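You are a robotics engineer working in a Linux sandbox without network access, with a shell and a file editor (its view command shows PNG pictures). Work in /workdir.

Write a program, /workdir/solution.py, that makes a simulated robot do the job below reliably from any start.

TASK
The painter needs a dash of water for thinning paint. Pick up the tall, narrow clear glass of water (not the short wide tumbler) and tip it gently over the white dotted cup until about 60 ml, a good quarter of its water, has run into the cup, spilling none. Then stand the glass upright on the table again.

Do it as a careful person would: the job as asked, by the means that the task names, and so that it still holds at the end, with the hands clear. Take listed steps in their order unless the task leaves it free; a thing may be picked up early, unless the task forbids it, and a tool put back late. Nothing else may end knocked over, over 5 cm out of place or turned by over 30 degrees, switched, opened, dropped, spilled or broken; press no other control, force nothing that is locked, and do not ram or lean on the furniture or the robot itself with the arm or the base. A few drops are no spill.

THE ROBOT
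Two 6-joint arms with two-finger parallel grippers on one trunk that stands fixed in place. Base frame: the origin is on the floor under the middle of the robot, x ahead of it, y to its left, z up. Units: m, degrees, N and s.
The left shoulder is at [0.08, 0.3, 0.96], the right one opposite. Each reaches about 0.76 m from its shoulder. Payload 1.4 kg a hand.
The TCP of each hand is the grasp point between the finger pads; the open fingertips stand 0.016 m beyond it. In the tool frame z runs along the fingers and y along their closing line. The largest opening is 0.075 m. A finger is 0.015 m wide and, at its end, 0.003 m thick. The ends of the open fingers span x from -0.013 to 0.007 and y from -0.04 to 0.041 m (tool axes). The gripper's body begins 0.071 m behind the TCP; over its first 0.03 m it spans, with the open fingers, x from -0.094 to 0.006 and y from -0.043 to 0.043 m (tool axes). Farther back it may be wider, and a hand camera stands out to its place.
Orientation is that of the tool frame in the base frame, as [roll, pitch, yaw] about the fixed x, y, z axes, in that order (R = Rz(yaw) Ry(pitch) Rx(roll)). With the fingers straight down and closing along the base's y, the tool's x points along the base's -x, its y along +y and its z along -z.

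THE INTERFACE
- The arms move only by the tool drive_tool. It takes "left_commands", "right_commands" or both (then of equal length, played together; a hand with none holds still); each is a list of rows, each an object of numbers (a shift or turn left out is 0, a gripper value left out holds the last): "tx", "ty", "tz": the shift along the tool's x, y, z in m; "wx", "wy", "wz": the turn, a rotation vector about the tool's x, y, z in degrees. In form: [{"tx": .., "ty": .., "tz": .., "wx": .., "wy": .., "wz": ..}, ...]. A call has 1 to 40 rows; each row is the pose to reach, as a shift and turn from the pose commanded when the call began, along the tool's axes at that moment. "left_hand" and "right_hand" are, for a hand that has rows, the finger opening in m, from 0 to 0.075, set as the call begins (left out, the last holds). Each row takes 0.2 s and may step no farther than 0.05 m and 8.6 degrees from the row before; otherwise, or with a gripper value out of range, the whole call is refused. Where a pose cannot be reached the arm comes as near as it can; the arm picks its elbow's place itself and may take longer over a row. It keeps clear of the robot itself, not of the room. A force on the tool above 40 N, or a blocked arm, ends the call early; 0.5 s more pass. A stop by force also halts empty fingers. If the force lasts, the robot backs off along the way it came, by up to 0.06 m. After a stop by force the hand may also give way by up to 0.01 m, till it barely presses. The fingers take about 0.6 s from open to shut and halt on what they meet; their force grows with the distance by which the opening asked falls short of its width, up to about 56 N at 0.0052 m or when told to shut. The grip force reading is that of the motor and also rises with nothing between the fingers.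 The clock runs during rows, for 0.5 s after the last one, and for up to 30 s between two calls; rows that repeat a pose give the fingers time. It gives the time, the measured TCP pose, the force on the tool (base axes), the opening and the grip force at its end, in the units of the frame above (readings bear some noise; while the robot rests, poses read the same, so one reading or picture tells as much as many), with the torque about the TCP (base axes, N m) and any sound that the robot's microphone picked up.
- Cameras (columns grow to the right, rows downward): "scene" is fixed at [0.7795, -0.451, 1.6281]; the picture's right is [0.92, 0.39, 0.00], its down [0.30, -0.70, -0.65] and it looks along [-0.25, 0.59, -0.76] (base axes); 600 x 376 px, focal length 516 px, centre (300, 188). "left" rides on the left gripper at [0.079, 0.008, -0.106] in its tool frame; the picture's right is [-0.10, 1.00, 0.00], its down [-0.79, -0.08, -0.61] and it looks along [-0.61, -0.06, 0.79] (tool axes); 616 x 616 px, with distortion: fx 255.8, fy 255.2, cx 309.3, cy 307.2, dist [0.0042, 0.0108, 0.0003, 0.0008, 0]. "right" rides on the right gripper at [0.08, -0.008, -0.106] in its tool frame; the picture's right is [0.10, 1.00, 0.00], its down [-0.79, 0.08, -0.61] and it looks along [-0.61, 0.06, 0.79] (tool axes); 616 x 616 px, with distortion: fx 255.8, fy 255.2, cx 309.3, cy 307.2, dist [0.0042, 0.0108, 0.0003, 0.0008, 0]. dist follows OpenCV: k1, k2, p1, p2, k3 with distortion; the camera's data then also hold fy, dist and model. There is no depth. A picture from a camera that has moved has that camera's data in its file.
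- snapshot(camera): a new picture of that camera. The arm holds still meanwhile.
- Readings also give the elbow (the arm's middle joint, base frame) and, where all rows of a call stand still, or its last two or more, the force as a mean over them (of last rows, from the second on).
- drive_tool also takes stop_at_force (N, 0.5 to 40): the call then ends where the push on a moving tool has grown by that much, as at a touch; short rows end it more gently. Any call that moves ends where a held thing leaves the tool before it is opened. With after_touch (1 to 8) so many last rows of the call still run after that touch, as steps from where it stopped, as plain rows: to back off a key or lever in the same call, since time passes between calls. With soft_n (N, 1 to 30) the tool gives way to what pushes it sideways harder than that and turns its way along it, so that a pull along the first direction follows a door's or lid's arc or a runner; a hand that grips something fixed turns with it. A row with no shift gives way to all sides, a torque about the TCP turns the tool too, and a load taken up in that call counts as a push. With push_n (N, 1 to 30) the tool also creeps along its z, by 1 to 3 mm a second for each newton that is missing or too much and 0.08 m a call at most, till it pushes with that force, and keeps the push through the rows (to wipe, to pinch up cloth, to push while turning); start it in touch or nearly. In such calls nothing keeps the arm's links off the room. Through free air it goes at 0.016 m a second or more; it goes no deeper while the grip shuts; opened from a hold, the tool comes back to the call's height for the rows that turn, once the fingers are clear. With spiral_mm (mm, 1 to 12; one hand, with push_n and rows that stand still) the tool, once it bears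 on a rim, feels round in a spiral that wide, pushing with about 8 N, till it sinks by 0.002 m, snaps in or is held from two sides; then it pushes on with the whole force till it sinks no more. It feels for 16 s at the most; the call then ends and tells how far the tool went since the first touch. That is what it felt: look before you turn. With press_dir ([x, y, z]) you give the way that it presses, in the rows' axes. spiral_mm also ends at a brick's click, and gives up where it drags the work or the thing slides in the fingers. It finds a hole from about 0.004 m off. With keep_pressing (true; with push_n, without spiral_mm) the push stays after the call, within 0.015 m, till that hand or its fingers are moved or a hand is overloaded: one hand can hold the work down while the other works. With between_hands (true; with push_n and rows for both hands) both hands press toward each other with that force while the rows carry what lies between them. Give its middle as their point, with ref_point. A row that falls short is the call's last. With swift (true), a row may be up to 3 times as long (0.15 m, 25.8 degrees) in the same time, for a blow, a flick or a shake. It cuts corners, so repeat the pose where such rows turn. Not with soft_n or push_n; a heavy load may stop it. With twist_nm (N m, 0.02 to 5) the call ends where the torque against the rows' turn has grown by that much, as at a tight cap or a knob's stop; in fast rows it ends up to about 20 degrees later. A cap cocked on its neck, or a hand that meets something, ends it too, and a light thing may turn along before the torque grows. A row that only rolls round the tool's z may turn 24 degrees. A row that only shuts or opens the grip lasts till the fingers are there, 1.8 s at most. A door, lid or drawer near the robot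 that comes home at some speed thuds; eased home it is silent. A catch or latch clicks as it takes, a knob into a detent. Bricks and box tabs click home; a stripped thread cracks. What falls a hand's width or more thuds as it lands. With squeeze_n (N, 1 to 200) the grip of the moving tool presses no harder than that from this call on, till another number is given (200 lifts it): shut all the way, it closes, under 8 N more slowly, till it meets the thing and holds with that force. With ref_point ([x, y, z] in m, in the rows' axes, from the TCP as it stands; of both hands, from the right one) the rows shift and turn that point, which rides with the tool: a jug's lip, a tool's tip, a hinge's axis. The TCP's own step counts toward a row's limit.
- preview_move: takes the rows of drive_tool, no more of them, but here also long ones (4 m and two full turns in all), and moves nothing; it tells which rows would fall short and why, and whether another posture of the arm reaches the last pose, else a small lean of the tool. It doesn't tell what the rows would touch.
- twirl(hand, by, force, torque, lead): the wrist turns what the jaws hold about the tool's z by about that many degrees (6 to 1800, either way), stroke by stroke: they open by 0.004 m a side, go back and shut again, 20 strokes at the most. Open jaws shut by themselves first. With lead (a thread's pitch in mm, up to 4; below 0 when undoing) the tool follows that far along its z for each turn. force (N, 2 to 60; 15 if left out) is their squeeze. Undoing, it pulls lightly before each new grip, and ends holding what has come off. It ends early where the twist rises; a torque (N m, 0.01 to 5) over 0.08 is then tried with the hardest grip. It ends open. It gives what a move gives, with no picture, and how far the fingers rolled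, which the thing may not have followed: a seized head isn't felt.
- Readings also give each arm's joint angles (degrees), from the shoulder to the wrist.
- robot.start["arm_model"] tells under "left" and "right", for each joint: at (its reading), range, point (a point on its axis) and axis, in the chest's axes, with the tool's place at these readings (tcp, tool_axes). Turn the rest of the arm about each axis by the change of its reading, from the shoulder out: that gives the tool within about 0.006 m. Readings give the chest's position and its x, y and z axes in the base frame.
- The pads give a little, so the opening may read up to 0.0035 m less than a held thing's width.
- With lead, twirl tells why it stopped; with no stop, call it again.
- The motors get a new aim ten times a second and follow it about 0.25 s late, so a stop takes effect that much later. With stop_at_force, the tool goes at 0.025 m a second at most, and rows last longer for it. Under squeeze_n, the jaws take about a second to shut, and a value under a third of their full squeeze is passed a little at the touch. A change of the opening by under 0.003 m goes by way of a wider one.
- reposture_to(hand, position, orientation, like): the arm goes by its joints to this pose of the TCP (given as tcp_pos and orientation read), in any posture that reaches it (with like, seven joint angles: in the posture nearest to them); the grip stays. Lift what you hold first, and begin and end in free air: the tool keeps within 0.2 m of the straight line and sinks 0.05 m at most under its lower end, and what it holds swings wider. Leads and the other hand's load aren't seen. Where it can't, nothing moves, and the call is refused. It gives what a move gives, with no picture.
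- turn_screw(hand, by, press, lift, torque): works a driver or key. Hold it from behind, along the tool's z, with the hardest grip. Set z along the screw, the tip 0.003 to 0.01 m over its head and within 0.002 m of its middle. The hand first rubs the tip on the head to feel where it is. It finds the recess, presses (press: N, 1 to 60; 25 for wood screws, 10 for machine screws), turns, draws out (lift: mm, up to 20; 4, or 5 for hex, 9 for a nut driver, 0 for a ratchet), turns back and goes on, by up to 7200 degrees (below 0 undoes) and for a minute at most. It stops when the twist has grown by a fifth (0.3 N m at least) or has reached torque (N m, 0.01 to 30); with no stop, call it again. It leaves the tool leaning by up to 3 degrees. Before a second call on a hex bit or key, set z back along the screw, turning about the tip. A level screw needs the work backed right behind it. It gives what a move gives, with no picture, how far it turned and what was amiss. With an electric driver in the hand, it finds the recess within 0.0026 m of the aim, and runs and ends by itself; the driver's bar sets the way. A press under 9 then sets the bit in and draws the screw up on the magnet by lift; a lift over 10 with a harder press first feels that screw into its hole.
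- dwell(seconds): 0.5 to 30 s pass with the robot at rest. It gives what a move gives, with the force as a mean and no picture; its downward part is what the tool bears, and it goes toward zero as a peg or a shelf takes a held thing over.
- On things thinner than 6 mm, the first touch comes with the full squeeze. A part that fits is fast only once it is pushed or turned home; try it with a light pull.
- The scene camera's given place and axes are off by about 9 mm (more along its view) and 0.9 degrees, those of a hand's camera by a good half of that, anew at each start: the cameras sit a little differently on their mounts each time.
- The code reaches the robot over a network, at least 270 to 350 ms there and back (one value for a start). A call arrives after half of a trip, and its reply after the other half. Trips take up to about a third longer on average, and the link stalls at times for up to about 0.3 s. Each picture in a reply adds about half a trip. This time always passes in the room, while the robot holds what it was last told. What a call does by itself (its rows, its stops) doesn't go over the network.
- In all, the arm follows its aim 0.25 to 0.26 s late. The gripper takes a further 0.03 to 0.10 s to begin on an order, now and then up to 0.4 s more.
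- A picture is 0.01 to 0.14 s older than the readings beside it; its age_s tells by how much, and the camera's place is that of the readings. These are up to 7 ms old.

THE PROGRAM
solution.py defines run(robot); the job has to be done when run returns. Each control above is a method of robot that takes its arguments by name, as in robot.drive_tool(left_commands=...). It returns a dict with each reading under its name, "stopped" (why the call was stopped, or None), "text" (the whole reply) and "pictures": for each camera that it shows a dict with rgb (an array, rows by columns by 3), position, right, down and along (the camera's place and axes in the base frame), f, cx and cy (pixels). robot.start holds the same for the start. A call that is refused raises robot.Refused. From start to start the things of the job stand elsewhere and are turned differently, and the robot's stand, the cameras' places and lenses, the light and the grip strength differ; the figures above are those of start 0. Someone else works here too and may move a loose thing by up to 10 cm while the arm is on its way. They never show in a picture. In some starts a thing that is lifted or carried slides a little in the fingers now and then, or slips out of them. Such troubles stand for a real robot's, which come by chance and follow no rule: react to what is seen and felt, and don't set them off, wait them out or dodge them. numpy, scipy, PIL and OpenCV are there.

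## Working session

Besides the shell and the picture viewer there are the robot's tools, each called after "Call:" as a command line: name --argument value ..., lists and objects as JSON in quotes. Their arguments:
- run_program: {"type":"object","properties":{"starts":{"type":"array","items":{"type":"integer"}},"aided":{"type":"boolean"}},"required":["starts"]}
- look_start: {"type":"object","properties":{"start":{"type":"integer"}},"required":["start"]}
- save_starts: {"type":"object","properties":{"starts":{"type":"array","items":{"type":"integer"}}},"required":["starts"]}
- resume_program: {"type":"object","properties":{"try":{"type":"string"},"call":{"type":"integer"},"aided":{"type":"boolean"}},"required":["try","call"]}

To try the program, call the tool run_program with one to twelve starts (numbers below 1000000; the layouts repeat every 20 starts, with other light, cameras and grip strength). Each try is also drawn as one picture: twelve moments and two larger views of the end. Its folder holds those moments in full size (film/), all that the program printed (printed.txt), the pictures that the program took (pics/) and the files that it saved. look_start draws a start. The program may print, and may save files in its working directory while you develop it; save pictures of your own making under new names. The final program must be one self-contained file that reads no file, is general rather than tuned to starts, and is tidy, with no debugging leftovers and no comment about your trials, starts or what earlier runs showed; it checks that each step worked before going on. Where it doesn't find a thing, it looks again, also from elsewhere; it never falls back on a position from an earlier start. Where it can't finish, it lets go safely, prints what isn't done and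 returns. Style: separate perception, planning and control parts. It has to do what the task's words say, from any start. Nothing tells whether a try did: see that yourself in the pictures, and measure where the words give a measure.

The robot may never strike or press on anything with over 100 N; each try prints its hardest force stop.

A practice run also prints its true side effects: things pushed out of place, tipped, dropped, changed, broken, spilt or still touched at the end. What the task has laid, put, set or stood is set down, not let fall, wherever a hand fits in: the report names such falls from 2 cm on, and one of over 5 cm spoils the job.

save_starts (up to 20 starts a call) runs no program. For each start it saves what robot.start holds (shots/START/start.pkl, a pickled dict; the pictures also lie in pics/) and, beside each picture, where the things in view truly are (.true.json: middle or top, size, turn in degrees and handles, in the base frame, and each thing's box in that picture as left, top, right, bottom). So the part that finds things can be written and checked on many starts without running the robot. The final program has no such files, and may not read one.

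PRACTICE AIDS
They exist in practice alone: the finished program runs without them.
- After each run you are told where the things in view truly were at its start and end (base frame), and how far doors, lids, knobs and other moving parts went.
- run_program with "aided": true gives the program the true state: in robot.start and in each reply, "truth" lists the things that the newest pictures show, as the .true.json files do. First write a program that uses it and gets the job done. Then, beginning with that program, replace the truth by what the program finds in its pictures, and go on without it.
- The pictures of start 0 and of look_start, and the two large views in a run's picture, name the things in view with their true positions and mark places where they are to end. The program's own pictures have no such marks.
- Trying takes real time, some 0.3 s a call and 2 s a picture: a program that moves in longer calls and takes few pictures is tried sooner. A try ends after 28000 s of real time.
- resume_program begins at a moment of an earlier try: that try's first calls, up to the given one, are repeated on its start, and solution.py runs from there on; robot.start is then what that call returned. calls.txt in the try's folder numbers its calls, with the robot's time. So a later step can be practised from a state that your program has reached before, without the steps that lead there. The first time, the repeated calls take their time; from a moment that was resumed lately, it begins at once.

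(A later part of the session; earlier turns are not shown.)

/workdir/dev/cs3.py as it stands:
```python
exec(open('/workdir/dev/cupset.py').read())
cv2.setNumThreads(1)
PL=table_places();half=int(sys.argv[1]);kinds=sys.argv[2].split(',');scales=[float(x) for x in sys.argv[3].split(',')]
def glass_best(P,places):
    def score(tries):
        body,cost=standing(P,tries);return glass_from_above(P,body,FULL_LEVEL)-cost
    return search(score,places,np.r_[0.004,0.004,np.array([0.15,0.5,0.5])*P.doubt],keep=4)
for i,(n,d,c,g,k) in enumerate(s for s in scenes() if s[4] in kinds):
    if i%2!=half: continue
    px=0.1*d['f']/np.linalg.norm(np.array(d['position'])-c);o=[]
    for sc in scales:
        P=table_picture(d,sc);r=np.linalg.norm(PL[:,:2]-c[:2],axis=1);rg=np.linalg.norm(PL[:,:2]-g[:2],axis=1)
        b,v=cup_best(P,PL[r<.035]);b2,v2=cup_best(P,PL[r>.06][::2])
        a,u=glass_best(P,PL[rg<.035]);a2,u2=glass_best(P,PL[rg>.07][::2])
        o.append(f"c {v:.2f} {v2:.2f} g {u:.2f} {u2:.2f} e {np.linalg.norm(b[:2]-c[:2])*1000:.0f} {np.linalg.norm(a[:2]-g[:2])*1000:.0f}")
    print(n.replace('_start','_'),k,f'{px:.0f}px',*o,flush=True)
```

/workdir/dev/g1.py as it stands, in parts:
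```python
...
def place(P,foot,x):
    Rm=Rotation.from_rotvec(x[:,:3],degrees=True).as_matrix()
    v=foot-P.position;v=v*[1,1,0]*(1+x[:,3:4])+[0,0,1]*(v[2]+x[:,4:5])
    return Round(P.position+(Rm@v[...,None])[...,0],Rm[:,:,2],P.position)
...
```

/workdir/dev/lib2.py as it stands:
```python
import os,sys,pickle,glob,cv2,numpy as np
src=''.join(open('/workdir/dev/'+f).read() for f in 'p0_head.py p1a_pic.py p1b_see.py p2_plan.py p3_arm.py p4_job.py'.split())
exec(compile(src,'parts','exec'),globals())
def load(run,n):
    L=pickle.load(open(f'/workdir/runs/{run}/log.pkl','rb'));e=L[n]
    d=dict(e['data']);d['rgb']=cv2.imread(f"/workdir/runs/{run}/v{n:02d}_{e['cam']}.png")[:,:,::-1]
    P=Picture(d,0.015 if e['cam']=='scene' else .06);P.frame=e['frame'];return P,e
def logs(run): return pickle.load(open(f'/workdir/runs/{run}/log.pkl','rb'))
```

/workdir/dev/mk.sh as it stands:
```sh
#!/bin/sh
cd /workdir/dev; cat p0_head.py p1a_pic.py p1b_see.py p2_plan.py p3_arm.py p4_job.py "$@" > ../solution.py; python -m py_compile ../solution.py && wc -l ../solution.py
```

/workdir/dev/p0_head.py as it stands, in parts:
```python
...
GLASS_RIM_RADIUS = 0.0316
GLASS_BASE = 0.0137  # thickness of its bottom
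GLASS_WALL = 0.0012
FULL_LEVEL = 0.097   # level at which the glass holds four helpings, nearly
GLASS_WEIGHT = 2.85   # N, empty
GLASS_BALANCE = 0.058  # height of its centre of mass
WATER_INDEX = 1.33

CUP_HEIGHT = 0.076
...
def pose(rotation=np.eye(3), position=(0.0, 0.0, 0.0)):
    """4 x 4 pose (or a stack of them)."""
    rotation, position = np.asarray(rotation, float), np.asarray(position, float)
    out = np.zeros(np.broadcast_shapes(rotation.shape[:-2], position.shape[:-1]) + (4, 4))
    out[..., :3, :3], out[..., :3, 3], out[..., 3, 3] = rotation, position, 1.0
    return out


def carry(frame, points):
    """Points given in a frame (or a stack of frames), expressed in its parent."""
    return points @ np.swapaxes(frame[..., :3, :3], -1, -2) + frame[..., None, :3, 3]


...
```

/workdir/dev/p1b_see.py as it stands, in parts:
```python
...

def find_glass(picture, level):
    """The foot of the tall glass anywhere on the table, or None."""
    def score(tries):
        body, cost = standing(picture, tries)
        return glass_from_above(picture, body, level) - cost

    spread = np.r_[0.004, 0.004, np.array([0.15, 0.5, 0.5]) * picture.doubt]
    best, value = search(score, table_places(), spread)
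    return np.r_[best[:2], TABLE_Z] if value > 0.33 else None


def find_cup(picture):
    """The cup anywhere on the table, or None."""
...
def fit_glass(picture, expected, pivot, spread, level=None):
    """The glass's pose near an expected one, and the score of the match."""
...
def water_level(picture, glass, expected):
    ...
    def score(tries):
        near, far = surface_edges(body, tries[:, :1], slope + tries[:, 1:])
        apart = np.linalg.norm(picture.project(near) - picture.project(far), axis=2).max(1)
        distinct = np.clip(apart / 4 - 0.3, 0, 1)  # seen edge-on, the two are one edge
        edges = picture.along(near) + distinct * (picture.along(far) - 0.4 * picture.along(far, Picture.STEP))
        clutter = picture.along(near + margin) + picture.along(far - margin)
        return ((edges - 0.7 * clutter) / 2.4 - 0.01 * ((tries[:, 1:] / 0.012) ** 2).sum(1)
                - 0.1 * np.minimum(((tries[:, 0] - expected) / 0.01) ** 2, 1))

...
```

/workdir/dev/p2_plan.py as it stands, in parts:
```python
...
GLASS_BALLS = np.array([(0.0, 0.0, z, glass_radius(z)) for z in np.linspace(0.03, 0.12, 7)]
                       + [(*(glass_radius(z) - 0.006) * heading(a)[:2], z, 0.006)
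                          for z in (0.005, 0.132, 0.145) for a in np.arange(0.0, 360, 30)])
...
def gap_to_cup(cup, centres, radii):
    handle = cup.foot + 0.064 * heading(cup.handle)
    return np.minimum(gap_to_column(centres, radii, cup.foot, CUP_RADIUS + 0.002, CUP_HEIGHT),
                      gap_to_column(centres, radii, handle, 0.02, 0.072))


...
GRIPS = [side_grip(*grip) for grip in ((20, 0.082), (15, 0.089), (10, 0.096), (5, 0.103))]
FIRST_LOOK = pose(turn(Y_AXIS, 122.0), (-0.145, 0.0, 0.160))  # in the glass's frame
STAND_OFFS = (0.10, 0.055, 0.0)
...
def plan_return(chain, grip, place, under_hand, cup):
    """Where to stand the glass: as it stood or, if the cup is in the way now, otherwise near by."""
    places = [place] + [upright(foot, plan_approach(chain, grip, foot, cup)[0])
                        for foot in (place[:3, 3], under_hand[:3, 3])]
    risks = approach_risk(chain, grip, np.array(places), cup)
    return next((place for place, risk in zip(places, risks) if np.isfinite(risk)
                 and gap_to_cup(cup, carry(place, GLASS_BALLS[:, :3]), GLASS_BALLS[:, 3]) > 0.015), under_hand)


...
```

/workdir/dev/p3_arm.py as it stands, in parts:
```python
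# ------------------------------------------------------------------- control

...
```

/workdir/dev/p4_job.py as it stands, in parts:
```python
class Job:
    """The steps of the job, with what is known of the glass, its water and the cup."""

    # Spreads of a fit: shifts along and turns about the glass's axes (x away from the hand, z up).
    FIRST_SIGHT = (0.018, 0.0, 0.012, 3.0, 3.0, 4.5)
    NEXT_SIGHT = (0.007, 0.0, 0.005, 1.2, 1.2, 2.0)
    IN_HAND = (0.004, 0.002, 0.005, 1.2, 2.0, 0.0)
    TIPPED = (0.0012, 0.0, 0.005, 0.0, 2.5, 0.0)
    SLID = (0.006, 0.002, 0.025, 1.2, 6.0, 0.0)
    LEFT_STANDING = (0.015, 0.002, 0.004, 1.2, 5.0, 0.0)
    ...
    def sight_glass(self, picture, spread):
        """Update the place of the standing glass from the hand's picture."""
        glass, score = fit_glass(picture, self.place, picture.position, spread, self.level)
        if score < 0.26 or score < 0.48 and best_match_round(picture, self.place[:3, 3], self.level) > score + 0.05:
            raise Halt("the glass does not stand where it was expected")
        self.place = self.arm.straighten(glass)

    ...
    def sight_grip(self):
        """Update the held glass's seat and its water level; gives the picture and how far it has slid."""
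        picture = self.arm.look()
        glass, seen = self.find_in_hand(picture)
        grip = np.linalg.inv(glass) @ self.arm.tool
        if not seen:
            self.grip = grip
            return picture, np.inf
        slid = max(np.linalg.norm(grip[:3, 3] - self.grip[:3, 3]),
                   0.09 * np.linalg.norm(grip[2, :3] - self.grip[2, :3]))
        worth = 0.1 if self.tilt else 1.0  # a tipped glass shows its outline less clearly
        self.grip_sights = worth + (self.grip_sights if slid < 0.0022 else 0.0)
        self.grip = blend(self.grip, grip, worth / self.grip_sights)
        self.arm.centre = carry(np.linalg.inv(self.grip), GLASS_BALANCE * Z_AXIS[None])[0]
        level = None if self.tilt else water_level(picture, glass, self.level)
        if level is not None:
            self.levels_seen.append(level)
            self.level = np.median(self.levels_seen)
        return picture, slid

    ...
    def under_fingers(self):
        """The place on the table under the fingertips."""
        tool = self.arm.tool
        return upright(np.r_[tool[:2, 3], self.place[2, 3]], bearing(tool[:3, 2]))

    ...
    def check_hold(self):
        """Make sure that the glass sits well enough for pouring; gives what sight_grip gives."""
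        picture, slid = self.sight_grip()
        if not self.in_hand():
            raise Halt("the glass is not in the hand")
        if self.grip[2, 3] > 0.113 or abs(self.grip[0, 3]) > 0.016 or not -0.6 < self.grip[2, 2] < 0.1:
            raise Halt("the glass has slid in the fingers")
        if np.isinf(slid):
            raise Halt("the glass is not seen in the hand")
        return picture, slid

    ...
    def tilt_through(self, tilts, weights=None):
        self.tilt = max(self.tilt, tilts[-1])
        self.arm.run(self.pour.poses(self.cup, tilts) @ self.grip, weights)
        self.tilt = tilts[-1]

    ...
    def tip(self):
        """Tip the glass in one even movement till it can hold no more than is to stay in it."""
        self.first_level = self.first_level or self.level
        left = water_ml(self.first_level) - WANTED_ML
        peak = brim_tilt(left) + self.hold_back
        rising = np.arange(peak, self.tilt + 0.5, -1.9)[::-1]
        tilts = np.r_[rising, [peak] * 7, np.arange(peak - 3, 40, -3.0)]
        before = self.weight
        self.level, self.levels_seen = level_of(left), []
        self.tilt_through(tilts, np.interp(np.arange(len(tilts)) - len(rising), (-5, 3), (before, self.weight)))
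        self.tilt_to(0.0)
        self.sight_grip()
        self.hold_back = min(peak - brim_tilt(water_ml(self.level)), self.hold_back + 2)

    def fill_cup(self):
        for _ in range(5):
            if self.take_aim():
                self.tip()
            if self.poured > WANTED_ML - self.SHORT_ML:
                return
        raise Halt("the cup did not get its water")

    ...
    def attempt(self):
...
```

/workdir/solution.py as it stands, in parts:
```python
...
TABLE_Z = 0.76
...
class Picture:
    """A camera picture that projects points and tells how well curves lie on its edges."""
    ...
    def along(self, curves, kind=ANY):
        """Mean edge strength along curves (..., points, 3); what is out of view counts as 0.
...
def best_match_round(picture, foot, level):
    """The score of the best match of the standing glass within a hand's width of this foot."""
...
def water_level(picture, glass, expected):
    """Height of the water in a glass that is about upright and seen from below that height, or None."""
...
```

View /tmp/a.png

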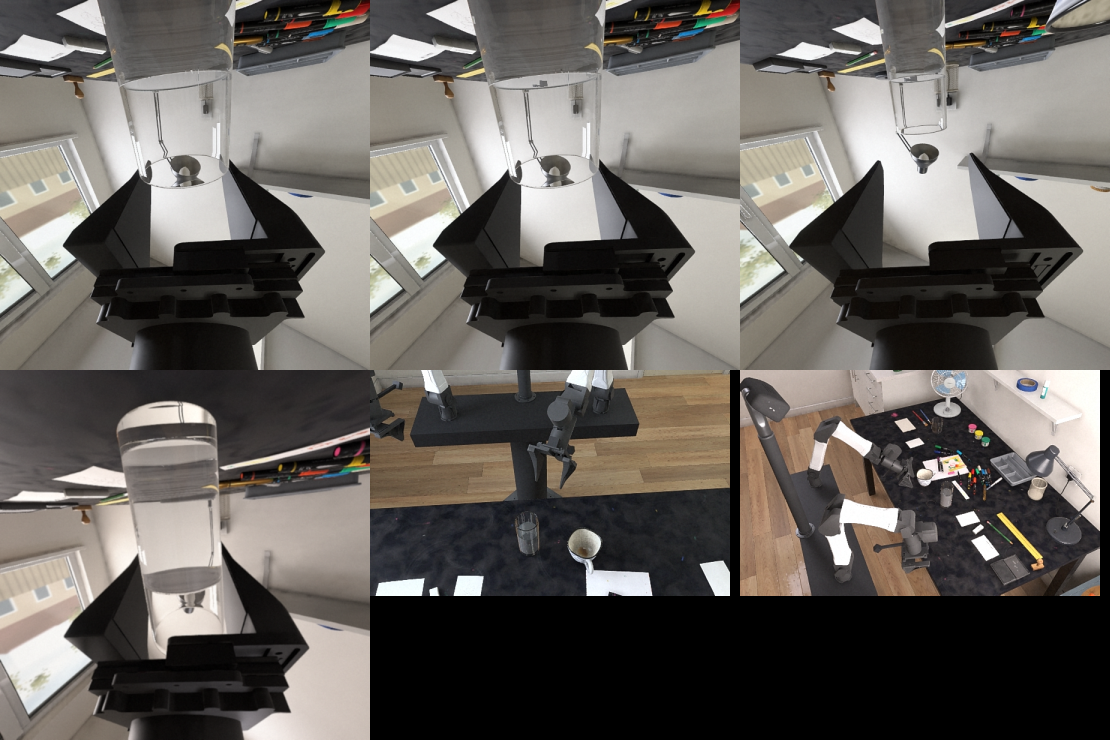

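```bash
cd /workdir; python - <<'E'
p='/workdir/dev/p0_head.py';s=open(p).read()
s=s.replace('''GLASS_BASE = 0.0137  # thickness of its bottom
GLASS_WALL = 0.0012
FULL_LEVEL = 0.097   # level at which the glass holds four helpings, nearly
GLASS_WEIGHT = 2.85   # N, empty
GLASS_BALANCE = 0.058  # height of its centre of mass
''','''GLASS_WALL = 0.0012
GLASS_BASE = 0.0137    # thickness of its bottom
GLASS_WEIGHT = 2.85    # N, empty
GLASS_BALANCE = 0.058  # height of its centre of mass
FULL_LEVEL = 0.097     # where its water is first looked for; the level is measured before pouring
''')
open(p,'w').write(s)
p='/workdir/dev/p2_plan.py';s=open(p).read()
s=s.replace('''FIRST_LOOK = pose(''','''HIGHEST_GRIP = 0.113  # any higher, the fingers are too near the lip
FIRST_LOOK = pose(''')
s=s.replace('''    return next((place for place, risk in zip(places, risks) if np.isfinite(risk)
                 and gap_to_cup(cup, carry(place, GLASS_BALLS[:, :3]), GLASS_BALLS[:, 3]) > 0.015), under_hand)
''','''    gaps = gap_to_cup(cup, carry(np.array(places), GLASS_BALLS[:, :3]), GLASS_BALLS[:, 3])
    free = np.isfinite(risks) & (gaps > 0.015)
    return places[np.argmax(free)] if free.any() else under_hand
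''')
open(p,'w').write(s)
p='/workdir/dev/p4_job.py';s=open(p).read()
s=s.replace('''class Job:
''','''# --------------------------------------------------- control: the job's steps

class Job:
''',1)
s=s.replace('''        level = None if self.tilt else water_level(picture, glass, self.level)
''','''        level = None if self.tilt or grip[2, 3] > HIGHEST_GRIP else water_level(picture, glass, self.level)
''')
s=s.replace('''        if self.grip[2, 3] > 0.113 or abs(self.grip[0, 3]) > 0.016 or not -0.6 < self.grip[2, 2] < 0.1:
''','''        depth, height, slope = self.grip[0, 3], self.grip[2, 3], self.grip[2, 2]
        if height > HIGHEST_GRIP or abs(depth) > 0.016 or not -0.6 < slope < 0.1:
''')
s=s.replace('''        if score < 0.26 or score < 0.48 and best_match_round(picture, self.place[:3, 3], self.level) > score + 0.05:
''','''        rival = best_match_round(picture, self.place[:3, 3], self.level) if score < 0.48 else 0.0
        if score < max(0.26, rival - 0.05):
''')
s=s.replace('''        self.tilt_through(tilts, np.interp(np.arange(len(tilts)) - len(rising), (-5, 3), (before, self.weight)))
''','''        weights = np.interp(np.arange(len(tilts)) - len(rising), (-5, 3), (before, self.weight))
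        self.tilt_through(tilts, weights)
''')
s=s.replace('''    for _ in range(5):
        job.attempt()''','''    for _ in range(8):
        job.attempt()''')
open(p,'w').write(s)
p='/workdir/dev/p3_arm.py';s=open(p).read()
s=s.replace("# ------------------------------------------------------------------- control","# ---------------------------------------------------------- control: the arms")
open(p,'w').write(s)
E
dev/mk.sh; awk 'length>108{print FILENAME": "FNR": "length}' solution.py; python -m pyflakes solution.py 2>&1 | head; sed -n '/the job.s steps$/,$p' solution.py | sed -n 1,150p
```

```text
1219 ../solution.py
solution.py: 456: 110
python3.13: No module named pyflakes
# --------------------------------------------------- control: the job's steps

class Job:
    """The steps of the job, with what is known of the glass, its water and the cup."""

    # Spreads of a fit: shifts along and turns about the glass's axes (x away from the hand, z up).
    FIRST_SIGHT = (0.018, 0.0, 0.012, 3.0, 3.0, 4.5)
    NEXT_SIGHT = (0.007, 0.0, 0.005, 1.2, 1.2, 2.0)
    IN_HAND = (0.004, 0.002, 0.005, 1.2, 2.0, 0.0)
    TIPPED = (0.0012, 0.0, 0.005, 0.0, 2.5, 0.0)
    SLID = (0.006, 0.002, 0.025, 1.2, 6.0, 0.0)
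    LEFT_STANDING = (0.015, 0.002, 0.004, 1.2, 5.0, 0.0)

    AIMING_TILTS = (35.0, 52.0)
    SHORT_ML = 9.0  # a helping that is short by more than this is topped up

    def __init__(self, robot):
        self.robot = robot
        self.arms = {hand: Arm(robot, hand) for hand in ("left", "right")}
        self.arm = None        # the arm that is out at the glass
        self.place = None      # pose of the glass on the table
        self.grip = None       # pose of the tool in the glass's frame, while the glass is held
        self.grip_sights = 0.0  # how many sights that pose is the mean of
        self.pour, self.tilt = None, 0.0
        self.cup = None
        self.shift = np.zeros(3)  # from places in the scene picture to places for the arm
        self.level, self.first_level = FULL_LEVEL, None
        self.levels_seen = []  # since the last pour
        self.hold_back = 2.0   # degrees by which running water lags behind the tilt
        self.stands = True

    @property
    def poured(self):
        return 0.0 if self.first_level is None else water_ml(self.first_level) - water_ml(self.level)

    @property
    def weight(self):
        return GLASS_WEIGHT + 0.0098 * water_ml(self.level)

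    # Looking

    def scene(self):
        return table_picture(self.robot.snapshot(camera="scene")["pictures"]["scene"])

    def views(self):
        """Pictures of the table: from the scene camera, then from each hand."""
        yield self.scene()
        for arm in self.arms.values():
            arm.swing_to(pose(turn(Z_AXIS, -10 * arm.side) @ turn(Y_AXIS, 150),
                              (0.44, 0.12 * arm.side, 1.0)))
            pictures = [self.scene(), arm.look()]
            arm.park()
            yield from pictures

    def survey(self):
        """Find the glass and the cup; gives the glass's foot."""
        for arm in self.arms.values():
            arm.park()
        foot = self.cup = None
        for picture in self.views():
            foot = find_glass(picture, self.level) if foot is None else foot
            self.cup = self.cup or find_cup(picture)
            if foot is not None and self.cup:
                return foot
        raise Halt(f"the {'tall glass' if foot is None else 'dotted cup'} was not found")

    def sight_glass(self, picture, spread):
        """Update the place of the standing glass from the hand's picture."""
        glass, score = fit_glass(picture, self.place, picture.position, spread, self.level)
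        rival = best_match_round(picture, self.place[:3, 3], self.level) if score < 0.48 else 0.0
        if score < max(0.26, rival - 0.05):
            raise Halt("the glass does not stand where it was expected")
        self.place = self.arm.straighten(glass)

    def find_in_hand(self, picture):
        """The pose of the glass between the fingers, and whether it was seen there."""
        expected, pivot = self.held_glass(), self.arm.tool[:3, 3]
        stands = self.arm.propped and not self.tilt
        glass, score = fit_glass(picture, expected, pivot, self.TIPPED if self.tilt else self.IN_HAND)
        guesses = [(expected @ pose(position=-0.025 * Z_AXIS), self.SLID, 0.04)]
        if stands:
            guesses.append((self.under_fingers(), self.LEFT_STANDING, -0.04))
        for guess, spread, handicap in guesses if score < 0.45 else ():
            other, more = fit_glass(picture, guess, pivot, spread)
            if more > score + handicap:
                glass, score = other, more
        if score > 0.26:
            return glass, True
        return self.under_fingers() if stands else expected, False

    def sight_grip(self):
        """Update the held glass's seat and its water level; gives the picture and how far it has slid."""
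        picture = self.arm.look()
        glass, seen = self.find_in_hand(picture)
        grip = np.linalg.inv(glass) @ self.arm.tool
        if not seen:
            self.grip = grip
            return picture, np.inf
        slid = max(np.linalg.norm(grip[:3, 3] - self.grip[:3, 3]),
                   0.09 * np.linalg.norm(grip[2, :3] - self.grip[2, :3]))
        worth = 0.1 if self.tilt else 1.0  # a tipped glass shows its outline less clearly
        self.grip_sights = worth + (self.grip_sights if slid < 0.0022 else 0.0)
        self.grip = blend(self.grip, grip, worth / self.grip_sights)
        self.arm.centre = carry(np.linalg.inv(self.grip), GLASS_BALANCE * Z_AXIS[None])[0]
        level = None if self.tilt or grip[2, 3] > HIGHEST_GRIP else water_level(picture, glass, self.level)
        if level is not None:
            self.levels_seen.append(level)
            self.level = np.median(self.levels_seen)
        return picture, slid

    def held_glass(self):
        return self.arm.tool @ np.linalg.inv(self.grip)

    def under_hand(self):
        """The place on the table under the held glass."""
        glass = self.held_glass()
        return upright(np.r_[glass[:2, 3], self.place[2, 3]], bearing(glass[:3, 0]))

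    def under_fingers(self):
        """The place on the table under the fingertips."""
        tool = self.arm.tool
        return upright(np.r_[tool[:2, 3], self.place[2, 3]], bearing(tool[:3, 2]))

    def in_hand(self):
        return self.grip is not None and 0.055 < self.arm.width < 0.067

    def in_air(self):
        return self.in_hand() and self.held_glass()[2, 3] > self.place[2, 3] + 0.008

    # Taking the glass

    def approach(self, foot):
        """Bring the open fingers round the glass, looking at it on the way."""
        plan = plan_job({hand: arm.chain for hand, arm in self.arms.items()}, foot, self.cup)
        if plan is None:
            raise Halt("no arm can take the glass and tip it over the cup")
        arm, self.place = self.arms[plan.hand], upright(foot, plan.yaw)
        arm.swing_to(self.place @ FIRST_LOOK)
        scene = self.scene()
        now, cup = find_glass(scene, self.level), find_cup(scene) or self.cup
        if (np.linalg.norm(cup.foot - self.cup.foot) > 0.015
                or now is not None and np.linalg.norm(now - foot) > 0.015):
            raise Halt("the glass or the cup has been moved")
        picture = arm.look()
        arm.calibrate(picture)
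        self.arm = arm
        self.sight_glass(picture, self.FIRST_SIGHT)
        for distance in STAND_OFFS:
            for _ in range(4):
                arm.line(self.place @ backed_off(plan.grip, distance))
```

```bash
cd /workdir; sed -i 's/P=table_picture(d,sc)/P=table_picture(d)/' dev/cs3.py; (OMP_NUM_THREADS=1 timeout 570 python dev/cs3.py 0 near,lift,carry 750 > /tmp/a.txt &  OMP_NUM_THREADS=1 timeout 570 python dev/cs3.py 1 near,lift,carry 750 > /tmp/b.txt; wait); cat /tmp/a.txt /tmp/b.txt | sort | awk '{k=$1; sub(/:.*/,"",k); if(k!=p){printf "\n%s ",k;p=k}; if($2=="near") printf "| c %s/%s e%s g %s/%s e%s ",$5,$6,$11,$8,$9,$12; else printf "| c %s/%s e%s ",$5,$6,$11}'
```

```text
010_38 | c 0.56/0.25 e13 g 0.47/0.25 e19 | c 0.56/0.27 e13 | c 0.56/0.25 e13 
011_20 | c 0.57/0.17 e17 g 0.42/0.23 e17 | c 0.57/0.30 e17 | c 0.57/0.24 e17 
013_28 | c 0.61/0.23 e21 g 0.48/0.20 e10 | c 0.60/0.24 e21 | c 0.56/0.23 e20 
014_30 | c 0.57/0.19 e9 g 0.57/0.16 e15 | c 0.56/0.21 e9 | c 0.56/0.21 e9 
014_43 | c 0.65/0.27 e19 g 0.57/0.31 e4 | c 0.64/0.27 e18 | c 0.65/0.27 e19 
014_45 | c 0.48/0.20 e21 g 0.54/0.19 e6 | c 0.48/0.22 e21 | c 0.48/0.27 e21 
014_46 | c 0.62/0.15 e21 g 0.55/0.24 e4 | c 0.61/0.25 e20 | c 0.62/0.27 e20 
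015_41 | c 0.48/0.21 e10 g 0.51/0.28 e8 | c 0.48/0.20 e10 | c 0.49/0.21 e10 
015_49 | c 0.58/0.20 e21 g 0.46/0.25 e12 | c 0.58/0.21 e21 | c 0.58/0.18 e21 
015_52 | c 0.58/0.23 e19 g 0.46/0.17 e6 | c 0.44/0.22 e19 | c 0.16/0.18 e19 
015_53 | c 0.59/0.21 e16 g 0.59/0.25 e22 | c 0.59/0.21 e16 | c 0.59/0.22 e16 
017_47 | c 0.67/0.21 e12 g 0.58/0.28 e12 | c 0.67/0.24 e12 | c 0.67/0.23 e13 
018_40 | c 0.67/0.22 e7 g 0.52/0.24 e16 | c 0.66/0.22 e7 | c 0.67/0.22 e7 
018_48 | c 0.17/0.25 e8 g 0.43/0.21 e26 | c 0.13/0.25 e38 | c 0.16/0.24 e15 
018_51 | c 0.63/0.24 e6 g 0.51/0.18 e6 | c 0.51/0.25 e8 | c 0.63/0.25 e6 
018_58 | c 0.58/0.23 e29 g 0.50/0.23 e13 | c 0.49/0.23 e29 | c 0.45/0.26 e30 
019_35 | c 0.64/0.20 e17 g 0.45/0.26 e17 | c 0.64/0.20 e17 | c 0.64/0.20 e17 
020_42 | c 0.69/0.19 e18 g 0.54/0.26 e14 | c 0.68/0.20 e18 | c 0.69/0.20 e18 
021_50 | c 0.40/0.28 e23 g 0.46/0.29 e15 | c 0.53/0.28 e25 | c 0.34/0.28 e26 
```

```bash
cd /workdir; python - <<'E'
p='/workdir/dev/p1b_see.py';s=open(p).read()
s=s.replace('''def find_glass(picture, level):
    """The foot of the tall glass anywhere on the table, or None."""''','''def find_glass(picture, level, least=0.33):
    """The foot of the tall glass anywhere on the table, or None if nothing scores that well."""''')
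s=s.replace("return np.r_[best[:2], TABLE_Z] if value > 0.33 else None","return np.r_[best[:2], TABLE_Z] if value > least else None")
s=s.replace('''        edges = picture.along(near) + distinct * (picture.along(far) - 0.4 * picture.along(far, Picture.STEP))
''','''        behind = picture.along(far) - 0.4 * picture.along(far, Picture.STEP)
        edges = picture.along(near) + distinct * behind
''')
open(p,'w').write(s)
p='/workdir/dev/p4_job.py';s=open(p).read()
s=s.replace("now, cup = find_glass(scene, self.level), find_cup(scene) or self.cup","now, cup = find_glass(scene, self.level, least=0.38), find_cup(scene) or self.cup")
s=s.replace('''        self.arm = None        # the arm that is out at the glass
        self.place = None      # pose of the glass on the table
        self.grip = None       # pose of the tool in the glass's frame, while the glass is held
        self.grip_sights = 0.0  # how many sights that pose is the mean of
        self.pour, self.tilt = None, 0.0
        self.cup = None
        self.shift = np.zeros(3)  # from places in the scene picture to places for the arm
        self.level, self.first_level = FULL_LEVEL, None
        self.levels_seen = []  # since the last pour
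        self.hold_back = 2.0   # degrees by which running water lags behind the tilt
        self.stands = True
''','''        self.arm = None           # the arm that is out at the glass
        self.place = None         # pose of the glass on the table
        self.stands = True        # whether the glass is known to stand there
        self.grip = None          # pose of the tool in the glass's frame, while the glass is held
        self.grip_sights = 0.0    # how many sights that pose is the mean of
        self.cup = None
        self.shift = np.zeros(3)  # from places in the scene picture to places for the arm
        self.pour, self.tilt = None, 0.0
        self.level, self.first_level = FULL_LEVEL, None
        self.levels_seen = []     # since the last pour
        self.hold_back = 2.0      # degrees by which running water lags behind the tilt
''')
s=s.replace('''        for guess, spread, handicap in guesses if score < 0.45 else ():
            other, more = fit_glass(picture, guess, pivot, spread)
''','''        for guess, spread, handicap in guesses:
            other, more = fit_glass(picture, guess, pivot, spread)
''')
s=s.replace('''        guesses = [(expected @ pose(position=-0.025''','''        if score > 0.45:
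            return glass, True
        guesses = [(expected @ pose(position=-0.025''')
s=s.replace('''        if score > 0.26:
            return glass, True
        return self.under_fingers() if stands else expected, False
''','''        if score > 0.26:
            return glass, True
        return (self.under_fingers() if stands else expected), False
''')
open(p,'w').write(s)
E
dev/mk.sh; grep -n -i -E "truth|open\(|pickle|trace|debug|start [0-9]" solution.py; cat dev/wl1.py
```

```text
1222 ../solution.py
from lib2 import *
from mont import mont
def glass_pose(P,e):
    if e['grip'] is not None: return e['tool']@np.linalg.inv(e['grip'])
    return fit_glass(P,e['place'],P.position,Job.NEXT_SIGHT,e['level'])[0]
def crop(run,n,G=None,size=380):
    P,e=load(run,n);G=glass_pose(P,e) if G is None else G
    im=cv2.imread(f"/workdir/runs/{run}/v{n:02d}_{e['cam']}.png")
    b=Body(G[None,:3,3],G[:3,2],P.position)
    pts=P.project(np.vstack([b.points(.034,h,FULL_TURN)[0] for h in (.04,.12)]))
    c=(pts.min(0)+pts.max(0))/2;r=(pts.max(0)-pts.min(0)).max()/2*1.1;k=size/(2*r)
    M=np.array([[-k,0,size/2+k*c[0]],[0,-k,size/2+k*c[1]]])
    o=cv2.warpAffine(im,M,(size,size),flags=cv2.INTER_CUBIC)
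    for h in range(60,101,10):
        p=P.project(b.front_arc(inner_radius(h/1e3),h/1e3))[0]@M[:,:2].T+M[:,2]
        for q in (p[0],p[-1],p[10]): cv2.circle(o,tuple(np.int32(q)),1,(0,0,255),-1)
        cv2.putText(o,str(h),tuple(np.int32(p[0]+(4,0))),0,.35,(0,0,255))
    cv2.putText(o,f'{run[-2:]}:{n}',(2,14),0,.5,(0,255,0))
    return o
if __name__=='__main__':
    mont([crop(*a.split(':')[:1],int(a.split(':')[1])) for a in sys.argv[1:]],4)
```

Call:
run_program --starts '[1001,1004,1006,1014]'

```text
start 1001: the program ran to its end; ended at 116 s after 35 calls; force stops 0; side effects: none; picture: runs/022_start1001/film.png
truly, at the start (base frame, m): tall glass middle [0.594, 0.041, 0.835], turned -87.0 degrees; dotted coffee cup middle [0.602, 0.161, 0.798], turned 79.0 degrees; title card middle [0.675, -0.325, 0.762], its own corners [[0.635, -0.263, 0.76], [0.639, -0.39, 0.76], [0.715, -0.387, 0.76], [0.711, -0.26, 0.76]], 100% lying open; eraser middle [0.7, -0.22, 0.766], turned -164.0 degrees; daisy sketch card middle [0.69, -0.135, 0.762], its own corners [[0.641, -0.094, 0.76], [0.634, -0.167, 0.76], [0.739, -0.176, 0.76], [0.745, -0.103, 0.76]], 100% lying open; plum paint marker middle [0.744, 0.313, 0.767], turned -125.0 degrees; ink pad middle [0.71, -0.475, 0.768], turned -90.0 degrees; white paint marker middle [0.758, 0.299, 0.768], turned -155.0 degrees; plum marker cap middle [0.763, 0.357, 0.769], turned -126.0 degrees; stained backing sheet middle [0.776, 0.28, 0.76], its own corners [[0.666, 0.385, 0.76], [0.644, 0.205, 0.761], [0.887, 0.175, 0.761], [0.909, 0.356, 0.76]], 100% lying open; pink marker cap middle [0.778, 0.211, 0.768], turned 147.0 degrees; drawing pencil middle [0.79, -0.28, 0.764], turned -78.0 degrees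; blank watercolour card middle [0.7, 0.585, 0.761], its own corners [[0.645, 0.618, 0.76], [0.65, 0.545, 0.76], [0.755, 0.552, 0.76], [0.75, 0.626, 0.76]], 100% lying open; flower painting middle [0.818, 0.284, 0.762], its own corners [[0.739, 0.342, 0.761], [0.739, 0.226, 0.761], [0.898, 0.226, 0.763], [0.897, 0.342, 0.766]], 100% lying open; pink paint marker middle [0.806, 0.161, 0.766], turned -110.0 degrees; paper test strip middle [0.762, 0.069, 0.761], its own corners [[0.749, 0.148, 0.76], [0.754, -0.01, 0.76], [0.776, -0.009, 0.76], [0.77, 0.148, 0.76]], 100% lying open
truly, at the end (base frame, m): tall glass middle [0.593, 0.04, 0.835], turned -87.0 degrees; dotted coffee cup middle [0.602, 0.161, 0.798], turned 79.0 degrees; daisy sketch card middle [0.69, -0.135, 0.762], its own corners [[0.641, -0.094, 0.76], [0.634, -0.167, 0.76], [0.739, -0.176, 0.76], [0.745, -0.103, 0.76]], 100% lying open; eraser middle [0.7, -0.22, 0.766], turned -164.0 degrees; title card middle [0.675, -0.325, 0.762], its own corners [[0.635, -0.263, 0.76], [0.639, -0.39, 0.76], [0.715, -0.387, 0.76], [0.711, -0.26, 0.76]], 100% lying open; paper test strip middle [0.762, 0.069, 0.761], its own corners [[0.749, 0.148, 0.76], [0.754, -0.01, 0.76], [0.776, -0.009, 0.76], [0.77, 0.148, 0.76]], 100% lying open; drawing pencil middle [0.79, -0.28, 0.764], turned -78.0 degrees; gold marker cap middle [0.852, -0.046, 0.768], turned -124.0 degrees; orange paint marker middle [0.848, 0.056, 0.767], turned -123.0 degrees; yellow paint marker middle [0.843, 0.106, 0.767], turned -123.0 degrees; gold metallic marker middle [0.878, -0.006, 0.767], turned -124.0 degrees; pink paint marker middle [0.806, 0.161, 0.766], turned -110.0 degrees; pink marker cap middle [0.778, 0.211, 0.768], turned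 147.0 degrees; orange marker cap middle [0.874, 0.097, 0.767], turned -123.0 degrees; red paint marker middle [0.875, 0.125, 0.767], turned -126.0 degrees; yellow marker cap middle [0.87, 0.146, 0.767], turned -123.0 degrees
About 57 ml have left the glass.

start 1004: the program ran to its end; ended at 119 s after 35 calls; force stops 0; side effects: none; picture: runs/022_start1004/film.png
truly, at the start (base frame, m): tall glass middle [0.551, -0.029, 0.835], turned -97.0 degrees; dotted coffee cup middle [0.609, 0.207, 0.798], turned 19.0 degrees; painting table top [0.82, 0.2, 0.76], turned -90.0 degrees; title card middle [0.675, -0.375, 0.762], its own corners [[0.635, -0.313, 0.76], [0.639, -0.44, 0.76], [0.715, -0.437, 0.76], [0.711, -0.31, 0.76]], 100% lying open; eraser middle [0.7, -0.27, 0.766], turned -164.0 degrees; daisy sketch card middle [0.69, -0.185, 0.762], its own corners [[0.641, -0.144, 0.76], [0.634, -0.217, 0.76], [0.739, -0.226, 0.76], [0.745, -0.153, 0.76]], 100% lying open; plum paint marker middle [0.744, 0.263, 0.767], turned -125.0 degrees; white paint marker middle [0.758, 0.249, 0.768], turned -155.0 degrees; plum marker cap middle [0.763, 0.307, 0.769], turned -126.0 degrees; ink pad middle [0.71, -0.525, 0.768], turned -90.0 degrees; white marker cap middle [0.775, 0.294, 0.769], turned -155.0 degrees; stained backing sheet middle [0.776, 0.23, 0.76], its own corners [[0.666, 0.335, 0.76], [0.644, 0.155, 0.761], [0.887, 0.125, 0.761], [0.909, 0.306, 0.76]], 100% lying open; blank watercolour card middle [0.7, 0.535, 0.761], its own corners [[0.645, 0.568, 0.76], [0.65, 0.495, 0.76], [0.755, 0.502, 0.76], [0.75, 0.576, 0.76]], 100% lying open; pink marker cap middle [0.778, 0.161, 0.768], turned 147.0 degrees; dark blue marker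 cap middle [0.792, 0.378, 0.767], turned -37.0 degrees; flower painting middle [0.818, 0.234, 0.762], its own corners [[0.739, 0.292, 0.761], [0.739, 0.176, 0.761], [0.898, 0.176, 0.763], [0.897, 0.292, 0.766]], 100% lying open
truly, at the end (base frame, m): tall glass middle [0.553, -0.027, 0.835], turned -97.0 degrees; dotted coffee cup middle [0.609, 0.207, 0.798], turned 19.0 degrees; painting table top [0.82, 0.2, 0.76], turned -90.0 degrees; paper test strip middle [0.762, 0.019, 0.761], its own corners [[0.749, 0.098, 0.76], [0.754, -0.06, 0.76], [0.776, -0.059, 0.76], [0.77, 0.098, 0.76]], 100% lying open; daisy sketch card middle [0.69, -0.185, 0.762], its own corners [[0.641, -0.144, 0.76], [0.634, -0.217, 0.76], [0.739, -0.226, 0.76], [0.745, -0.153, 0.76]], 100% lying open; pink marker cap middle [0.778, 0.161, 0.768], turned 147.0 degrees; plum paint marker middle [0.744, 0.263, 0.767], turned -125.0 degrees; white paint marker middle [0.758, 0.249, 0.768], turned -155.0 degrees; pink paint marker middle [0.806, 0.111, 0.766], turned -110.0 degrees; stained backing sheet middle [0.776, 0.23, 0.76], its own corners [[0.666, 0.335, 0.76], [0.644, 0.155, 0.761], [0.887, 0.125, 0.761], [0.909, 0.306, 0.76]], 100% lying open; title card middle [0.675, -0.375, 0.762], its own corners [[0.635, -0.313, 0.76], [0.639, -0.44, 0.76], [0.715, -0.437, 0.76], [0.711, -0.31, 0.76]], 100% lying open; yellow paint marker middle [0.843, 0.056, 0.767], turned -123.0 degrees; orange paint marker middle [0.848, 0.006, 0.767], turned -123.0 degrees; plum marker cap middle [0.763, 0.307, 0.769], turned -126.0 degrees; eraser middle [0.7, -0.27, 0.766], turned -164.0 degrees; white marker cap middle [0.775, 0.294, 0.769], turned -155.0 degrees
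About 63 ml have left the glass.

start 1006: the program ran to its end; ended at 338 s after 103 calls; force stops 0; side effects: none; picture: runs/022_start1006/film.png
truly, at the start (base frame, m): tall glass middle [0.649, 0.079, 0.835], turned -121.0 degrees; dotted coffee cup middle [0.629, 0.2, 0.798], turned 86.0 degrees; painting table top [0.87, 0.25, 0.76], turned -90.0 degrees; title card middle [0.725, -0.325, 0.762], its own corners [[0.685, -0.263, 0.76], [0.689, -0.39, 0.76], [0.765, -0.387, 0.76], [0.761, -0.26, 0.76]], 100% lying open; eraser middle [0.75, -0.22, 0.766], turned -164.0 degrees; daisy sketch card middle [0.74, -0.135, 0.762], its own corners [[0.691, -0.094, 0.76], [0.684, -0.167, 0.76], [0.789, -0.176, 0.76], [0.795, -0.103, 0.76]], 100% lying open; plum paint marker middle [0.794, 0.313, 0.767], turned -125.0 degrees; white paint marker middle [0.808, 0.299, 0.768], turned -155.0 degrees; plum marker cap middle [0.813, 0.357, 0.769], turned -126.0 degrees; white marker cap middle [0.825, 0.344, 0.769], turned -155.0 degrees; stained backing sheet middle [0.826, 0.28, 0.76], its own corners [[0.716, 0.385, 0.76], [0.694, 0.205, 0.761], [0.937, 0.175, 0.761], [0.959, 0.356, 0.76]], 100% lying open
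truly, at the end (base frame, m): tall glass middle [0.581, 0.064, 0.835], turned -99.0 degrees; dotted coffee cup middle [0.629, 0.2, 0.798], turned 86.0 degrees; daisy sketch card middle [0.74, -0.135, 0.762], its own corners [[0.691, -0.094, 0.76], [0.684, -0.167, 0.76], [0.789, -0.176, 0.76], [0.795, -0.103, 0.76]], 100% lying open; paper test strip middle [0.812, 0.069, 0.761], its own corners [[0.799, 0.148, 0.76], [0.804, -0.01, 0.76], [0.826, -0.009, 0.76], [0.82, 0.148, 0.76]], 100% lying open; pink marker cap middle [0.828, 0.211, 0.768], turned 147.0 degrees; plum paint marker middle [0.794, 0.313, 0.767], turned -125.0 degrees
Trouble: the glass has slid in the fingers.
Trouble: the glass has slid in the fingers.
Trouble: the glass has slid in the fingers.
About 61 ml have left the glass.

start 1014: the program ran to its end; ended at 121 s after 35 calls; force stops 0; side effects: none; picture: runs/022_start1014/film.png
truly, at the start (base frame, m): tall glass middle [0.703, -0.099, 0.835], turned -161.0 degrees; dotted coffee cup middle [0.6, 0.037, 0.798], turned 173.0 degrees; painting table top [0.82, 0.15, 0.76], turned -90.0 degrees; daisy sketch card middle [0.69, -0.235, 0.762], its own corners [[0.641, -0.194, 0.76], [0.634, -0.267, 0.76], [0.739, -0.276, 0.76], [0.745, -0.203, 0.76]], 100% lying open; eraser middle [0.7, -0.32, 0.766], turned -164.0 degrees; title card middle [0.675, -0.425, 0.762], its own corners [[0.635, -0.363, 0.76], [0.639, -0.49, 0.76], [0.715, -0.487, 0.76], [0.711, -0.36, 0.76]], 100% lying open; plum paint marker middle [0.744, 0.213, 0.767], turned -125.0 degrees; plum marker cap middle [0.763, 0.257, 0.769], turned -126.0 degrees; white paint marker middle [0.758, 0.199, 0.768], turned -155.0 degrees; white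 marker cap middle [0.775, 0.244, 0.769], turned -155.0 degrees; dark blue marker cap middle [0.792, 0.328, 0.767], turned -37.0 degrees; stained backing sheet middle [0.776, 0.18, 0.76], its own corners [[0.666, 0.285, 0.76], [0.644, 0.105, 0.761], [0.887, 0.075, 0.761], [0.909, 0.256, 0.76]], 100% lying open; drawing pencil middle [0.79, -0.38, 0.764], turned -78.0 degrees; ink pad middle [0.71, -0.575, 0.768], turned -90.0 degrees; pink marker cap middle [0.778, 0.111, 0.768], turned 147.0 degrees
truly, at the end (base frame, m): tall glass middle [0.701, -0.101, 0.835], turned -161.0 degrees; dotted coffee cup middle [0.6, 0.037, 0.798], turned 173.0 degrees; painting table top [0.82, 0.15, 0.76], turned -90.0 degrees; daisy sketch card middle [0.69, -0.235, 0.762], its own corners [[0.641, -0.194, 0.76], [0.634, -0.267, 0.76], [0.739, -0.276, 0.76], [0.745, -0.203, 0.76]], 100% lying open; eraser middle [0.7, -0.32, 0.766], turned -164.0 degrees; paper test strip middle [0.762, -0.031, 0.761], its own corners [[0.749, 0.048, 0.76], [0.754, -0.11, 0.76], [0.776, -0.109, 0.76], [0.77, 0.048, 0.76]], 100% lying open; gold marker cap middle [0.852, -0.146, 0.768], turned -124.0 degrees; orange paint marker middle [0.848, -0.044, 0.767], turned -123.0 degrees; yellow paint marker middle [0.843, 0.006, 0.767], turned -123.0 degrees; pink paint marker middle [0.806, 0.061, 0.766], turned -110.0 degrees; drawing pencil middle [0.79, -0.38, 0.764], turned -78.0 degrees; gold metallic marker middle [0.878, -0.106, 0.767], turned -124.0 degrees; pink marker cap middle [0.778, 0.111, 0.768], turned 147.0 degrees; orange marker cap middle [0.874, -0.003, 0.767], turned -123.0 degrees; red paint marker middle [0.875, 0.025, 0.767], turned -126.0 degrees; yellow marker cap middle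 [0.87, 0.046, 0.767], turned -123.0 degrees
About 58 ml have left the glass.
```

```bash
cd /workdir; ls; ls runs | tail -20; ls runs/022_start1006 runs/022_start1006/pics | head -100; cat runs/022_start1006/printed.txt
```

```text
__pycache__
crops.py
dev
dump.py
pics
runs
shots
solution.py
start0
015_start47
015_start49
015_start51
015_start52
015_start53
017_start47
018_start40
018_start48
018_start50
018_start51
018_start58
019_start35
019_start50
020_start42
021_start30
021_start50
022_start1001
022_start1004
022_start1006
022_start1014
runs/022_start1006:
calls.txt
film
film.png
pics
printed.txt
solution.py

runs/022_start1006/pics:
000_left.json
000_left.png
000_right.json
000_right.png
000_scene.json
000_scene.png
003_scene.json
003_scene.png
006_scene.json
006_scene.png
007_right.json
007_right.png
011_right.json
011_right.png
013_right.json
013_right.png
016_right.json
016_right.png
019_right.json
019_right.png
022_right.json
022_right.png
023_right.json
023_right.png
027_right.json
027_right.png
031_right.json
031_right.png
036_scene.json
036_scene.png
039_scene.json
039_scene.png
040_left.json
040_left.png
043_left.json
043_left.png
045_left.json
045_left.png
048_left.json
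048_left.png
050_left.json
050_left.png
053_left.json
053_left.png
054_scene.json
054_scene.png
056_left.json
056_left.png
057_left.json
057_left.png
062_left.json
062_left.png
067_scene.json
067_scene.png
070_scene.json
070_scene.png
071_left.json
071_left.png
074_left.json
074_left.png
076_left.json
076_left.png
079_left.json
079_left.png
081_left.json
081_left.png
084_left.json
084_left.png
085_left.json
085_left.png
089_left.json
089_left.png
093_scene.json
093_scene.png
095_scene.json
095_scene.png
096_left.json
096_left.png
098_left.json
098_left.png
101_left.json
101_left.png
103_left.json
103_left.png
105_left.json
105_left.png
108_left.json
108_left.png
109_scene.json
109_scene.png
111_left.json
Trouble: the glass has slid in the fingers.
Trouble: the glass has slid in the fingers.
Trouble: the glass has slid in the fingers.
About 61 ml have left the glass.
```

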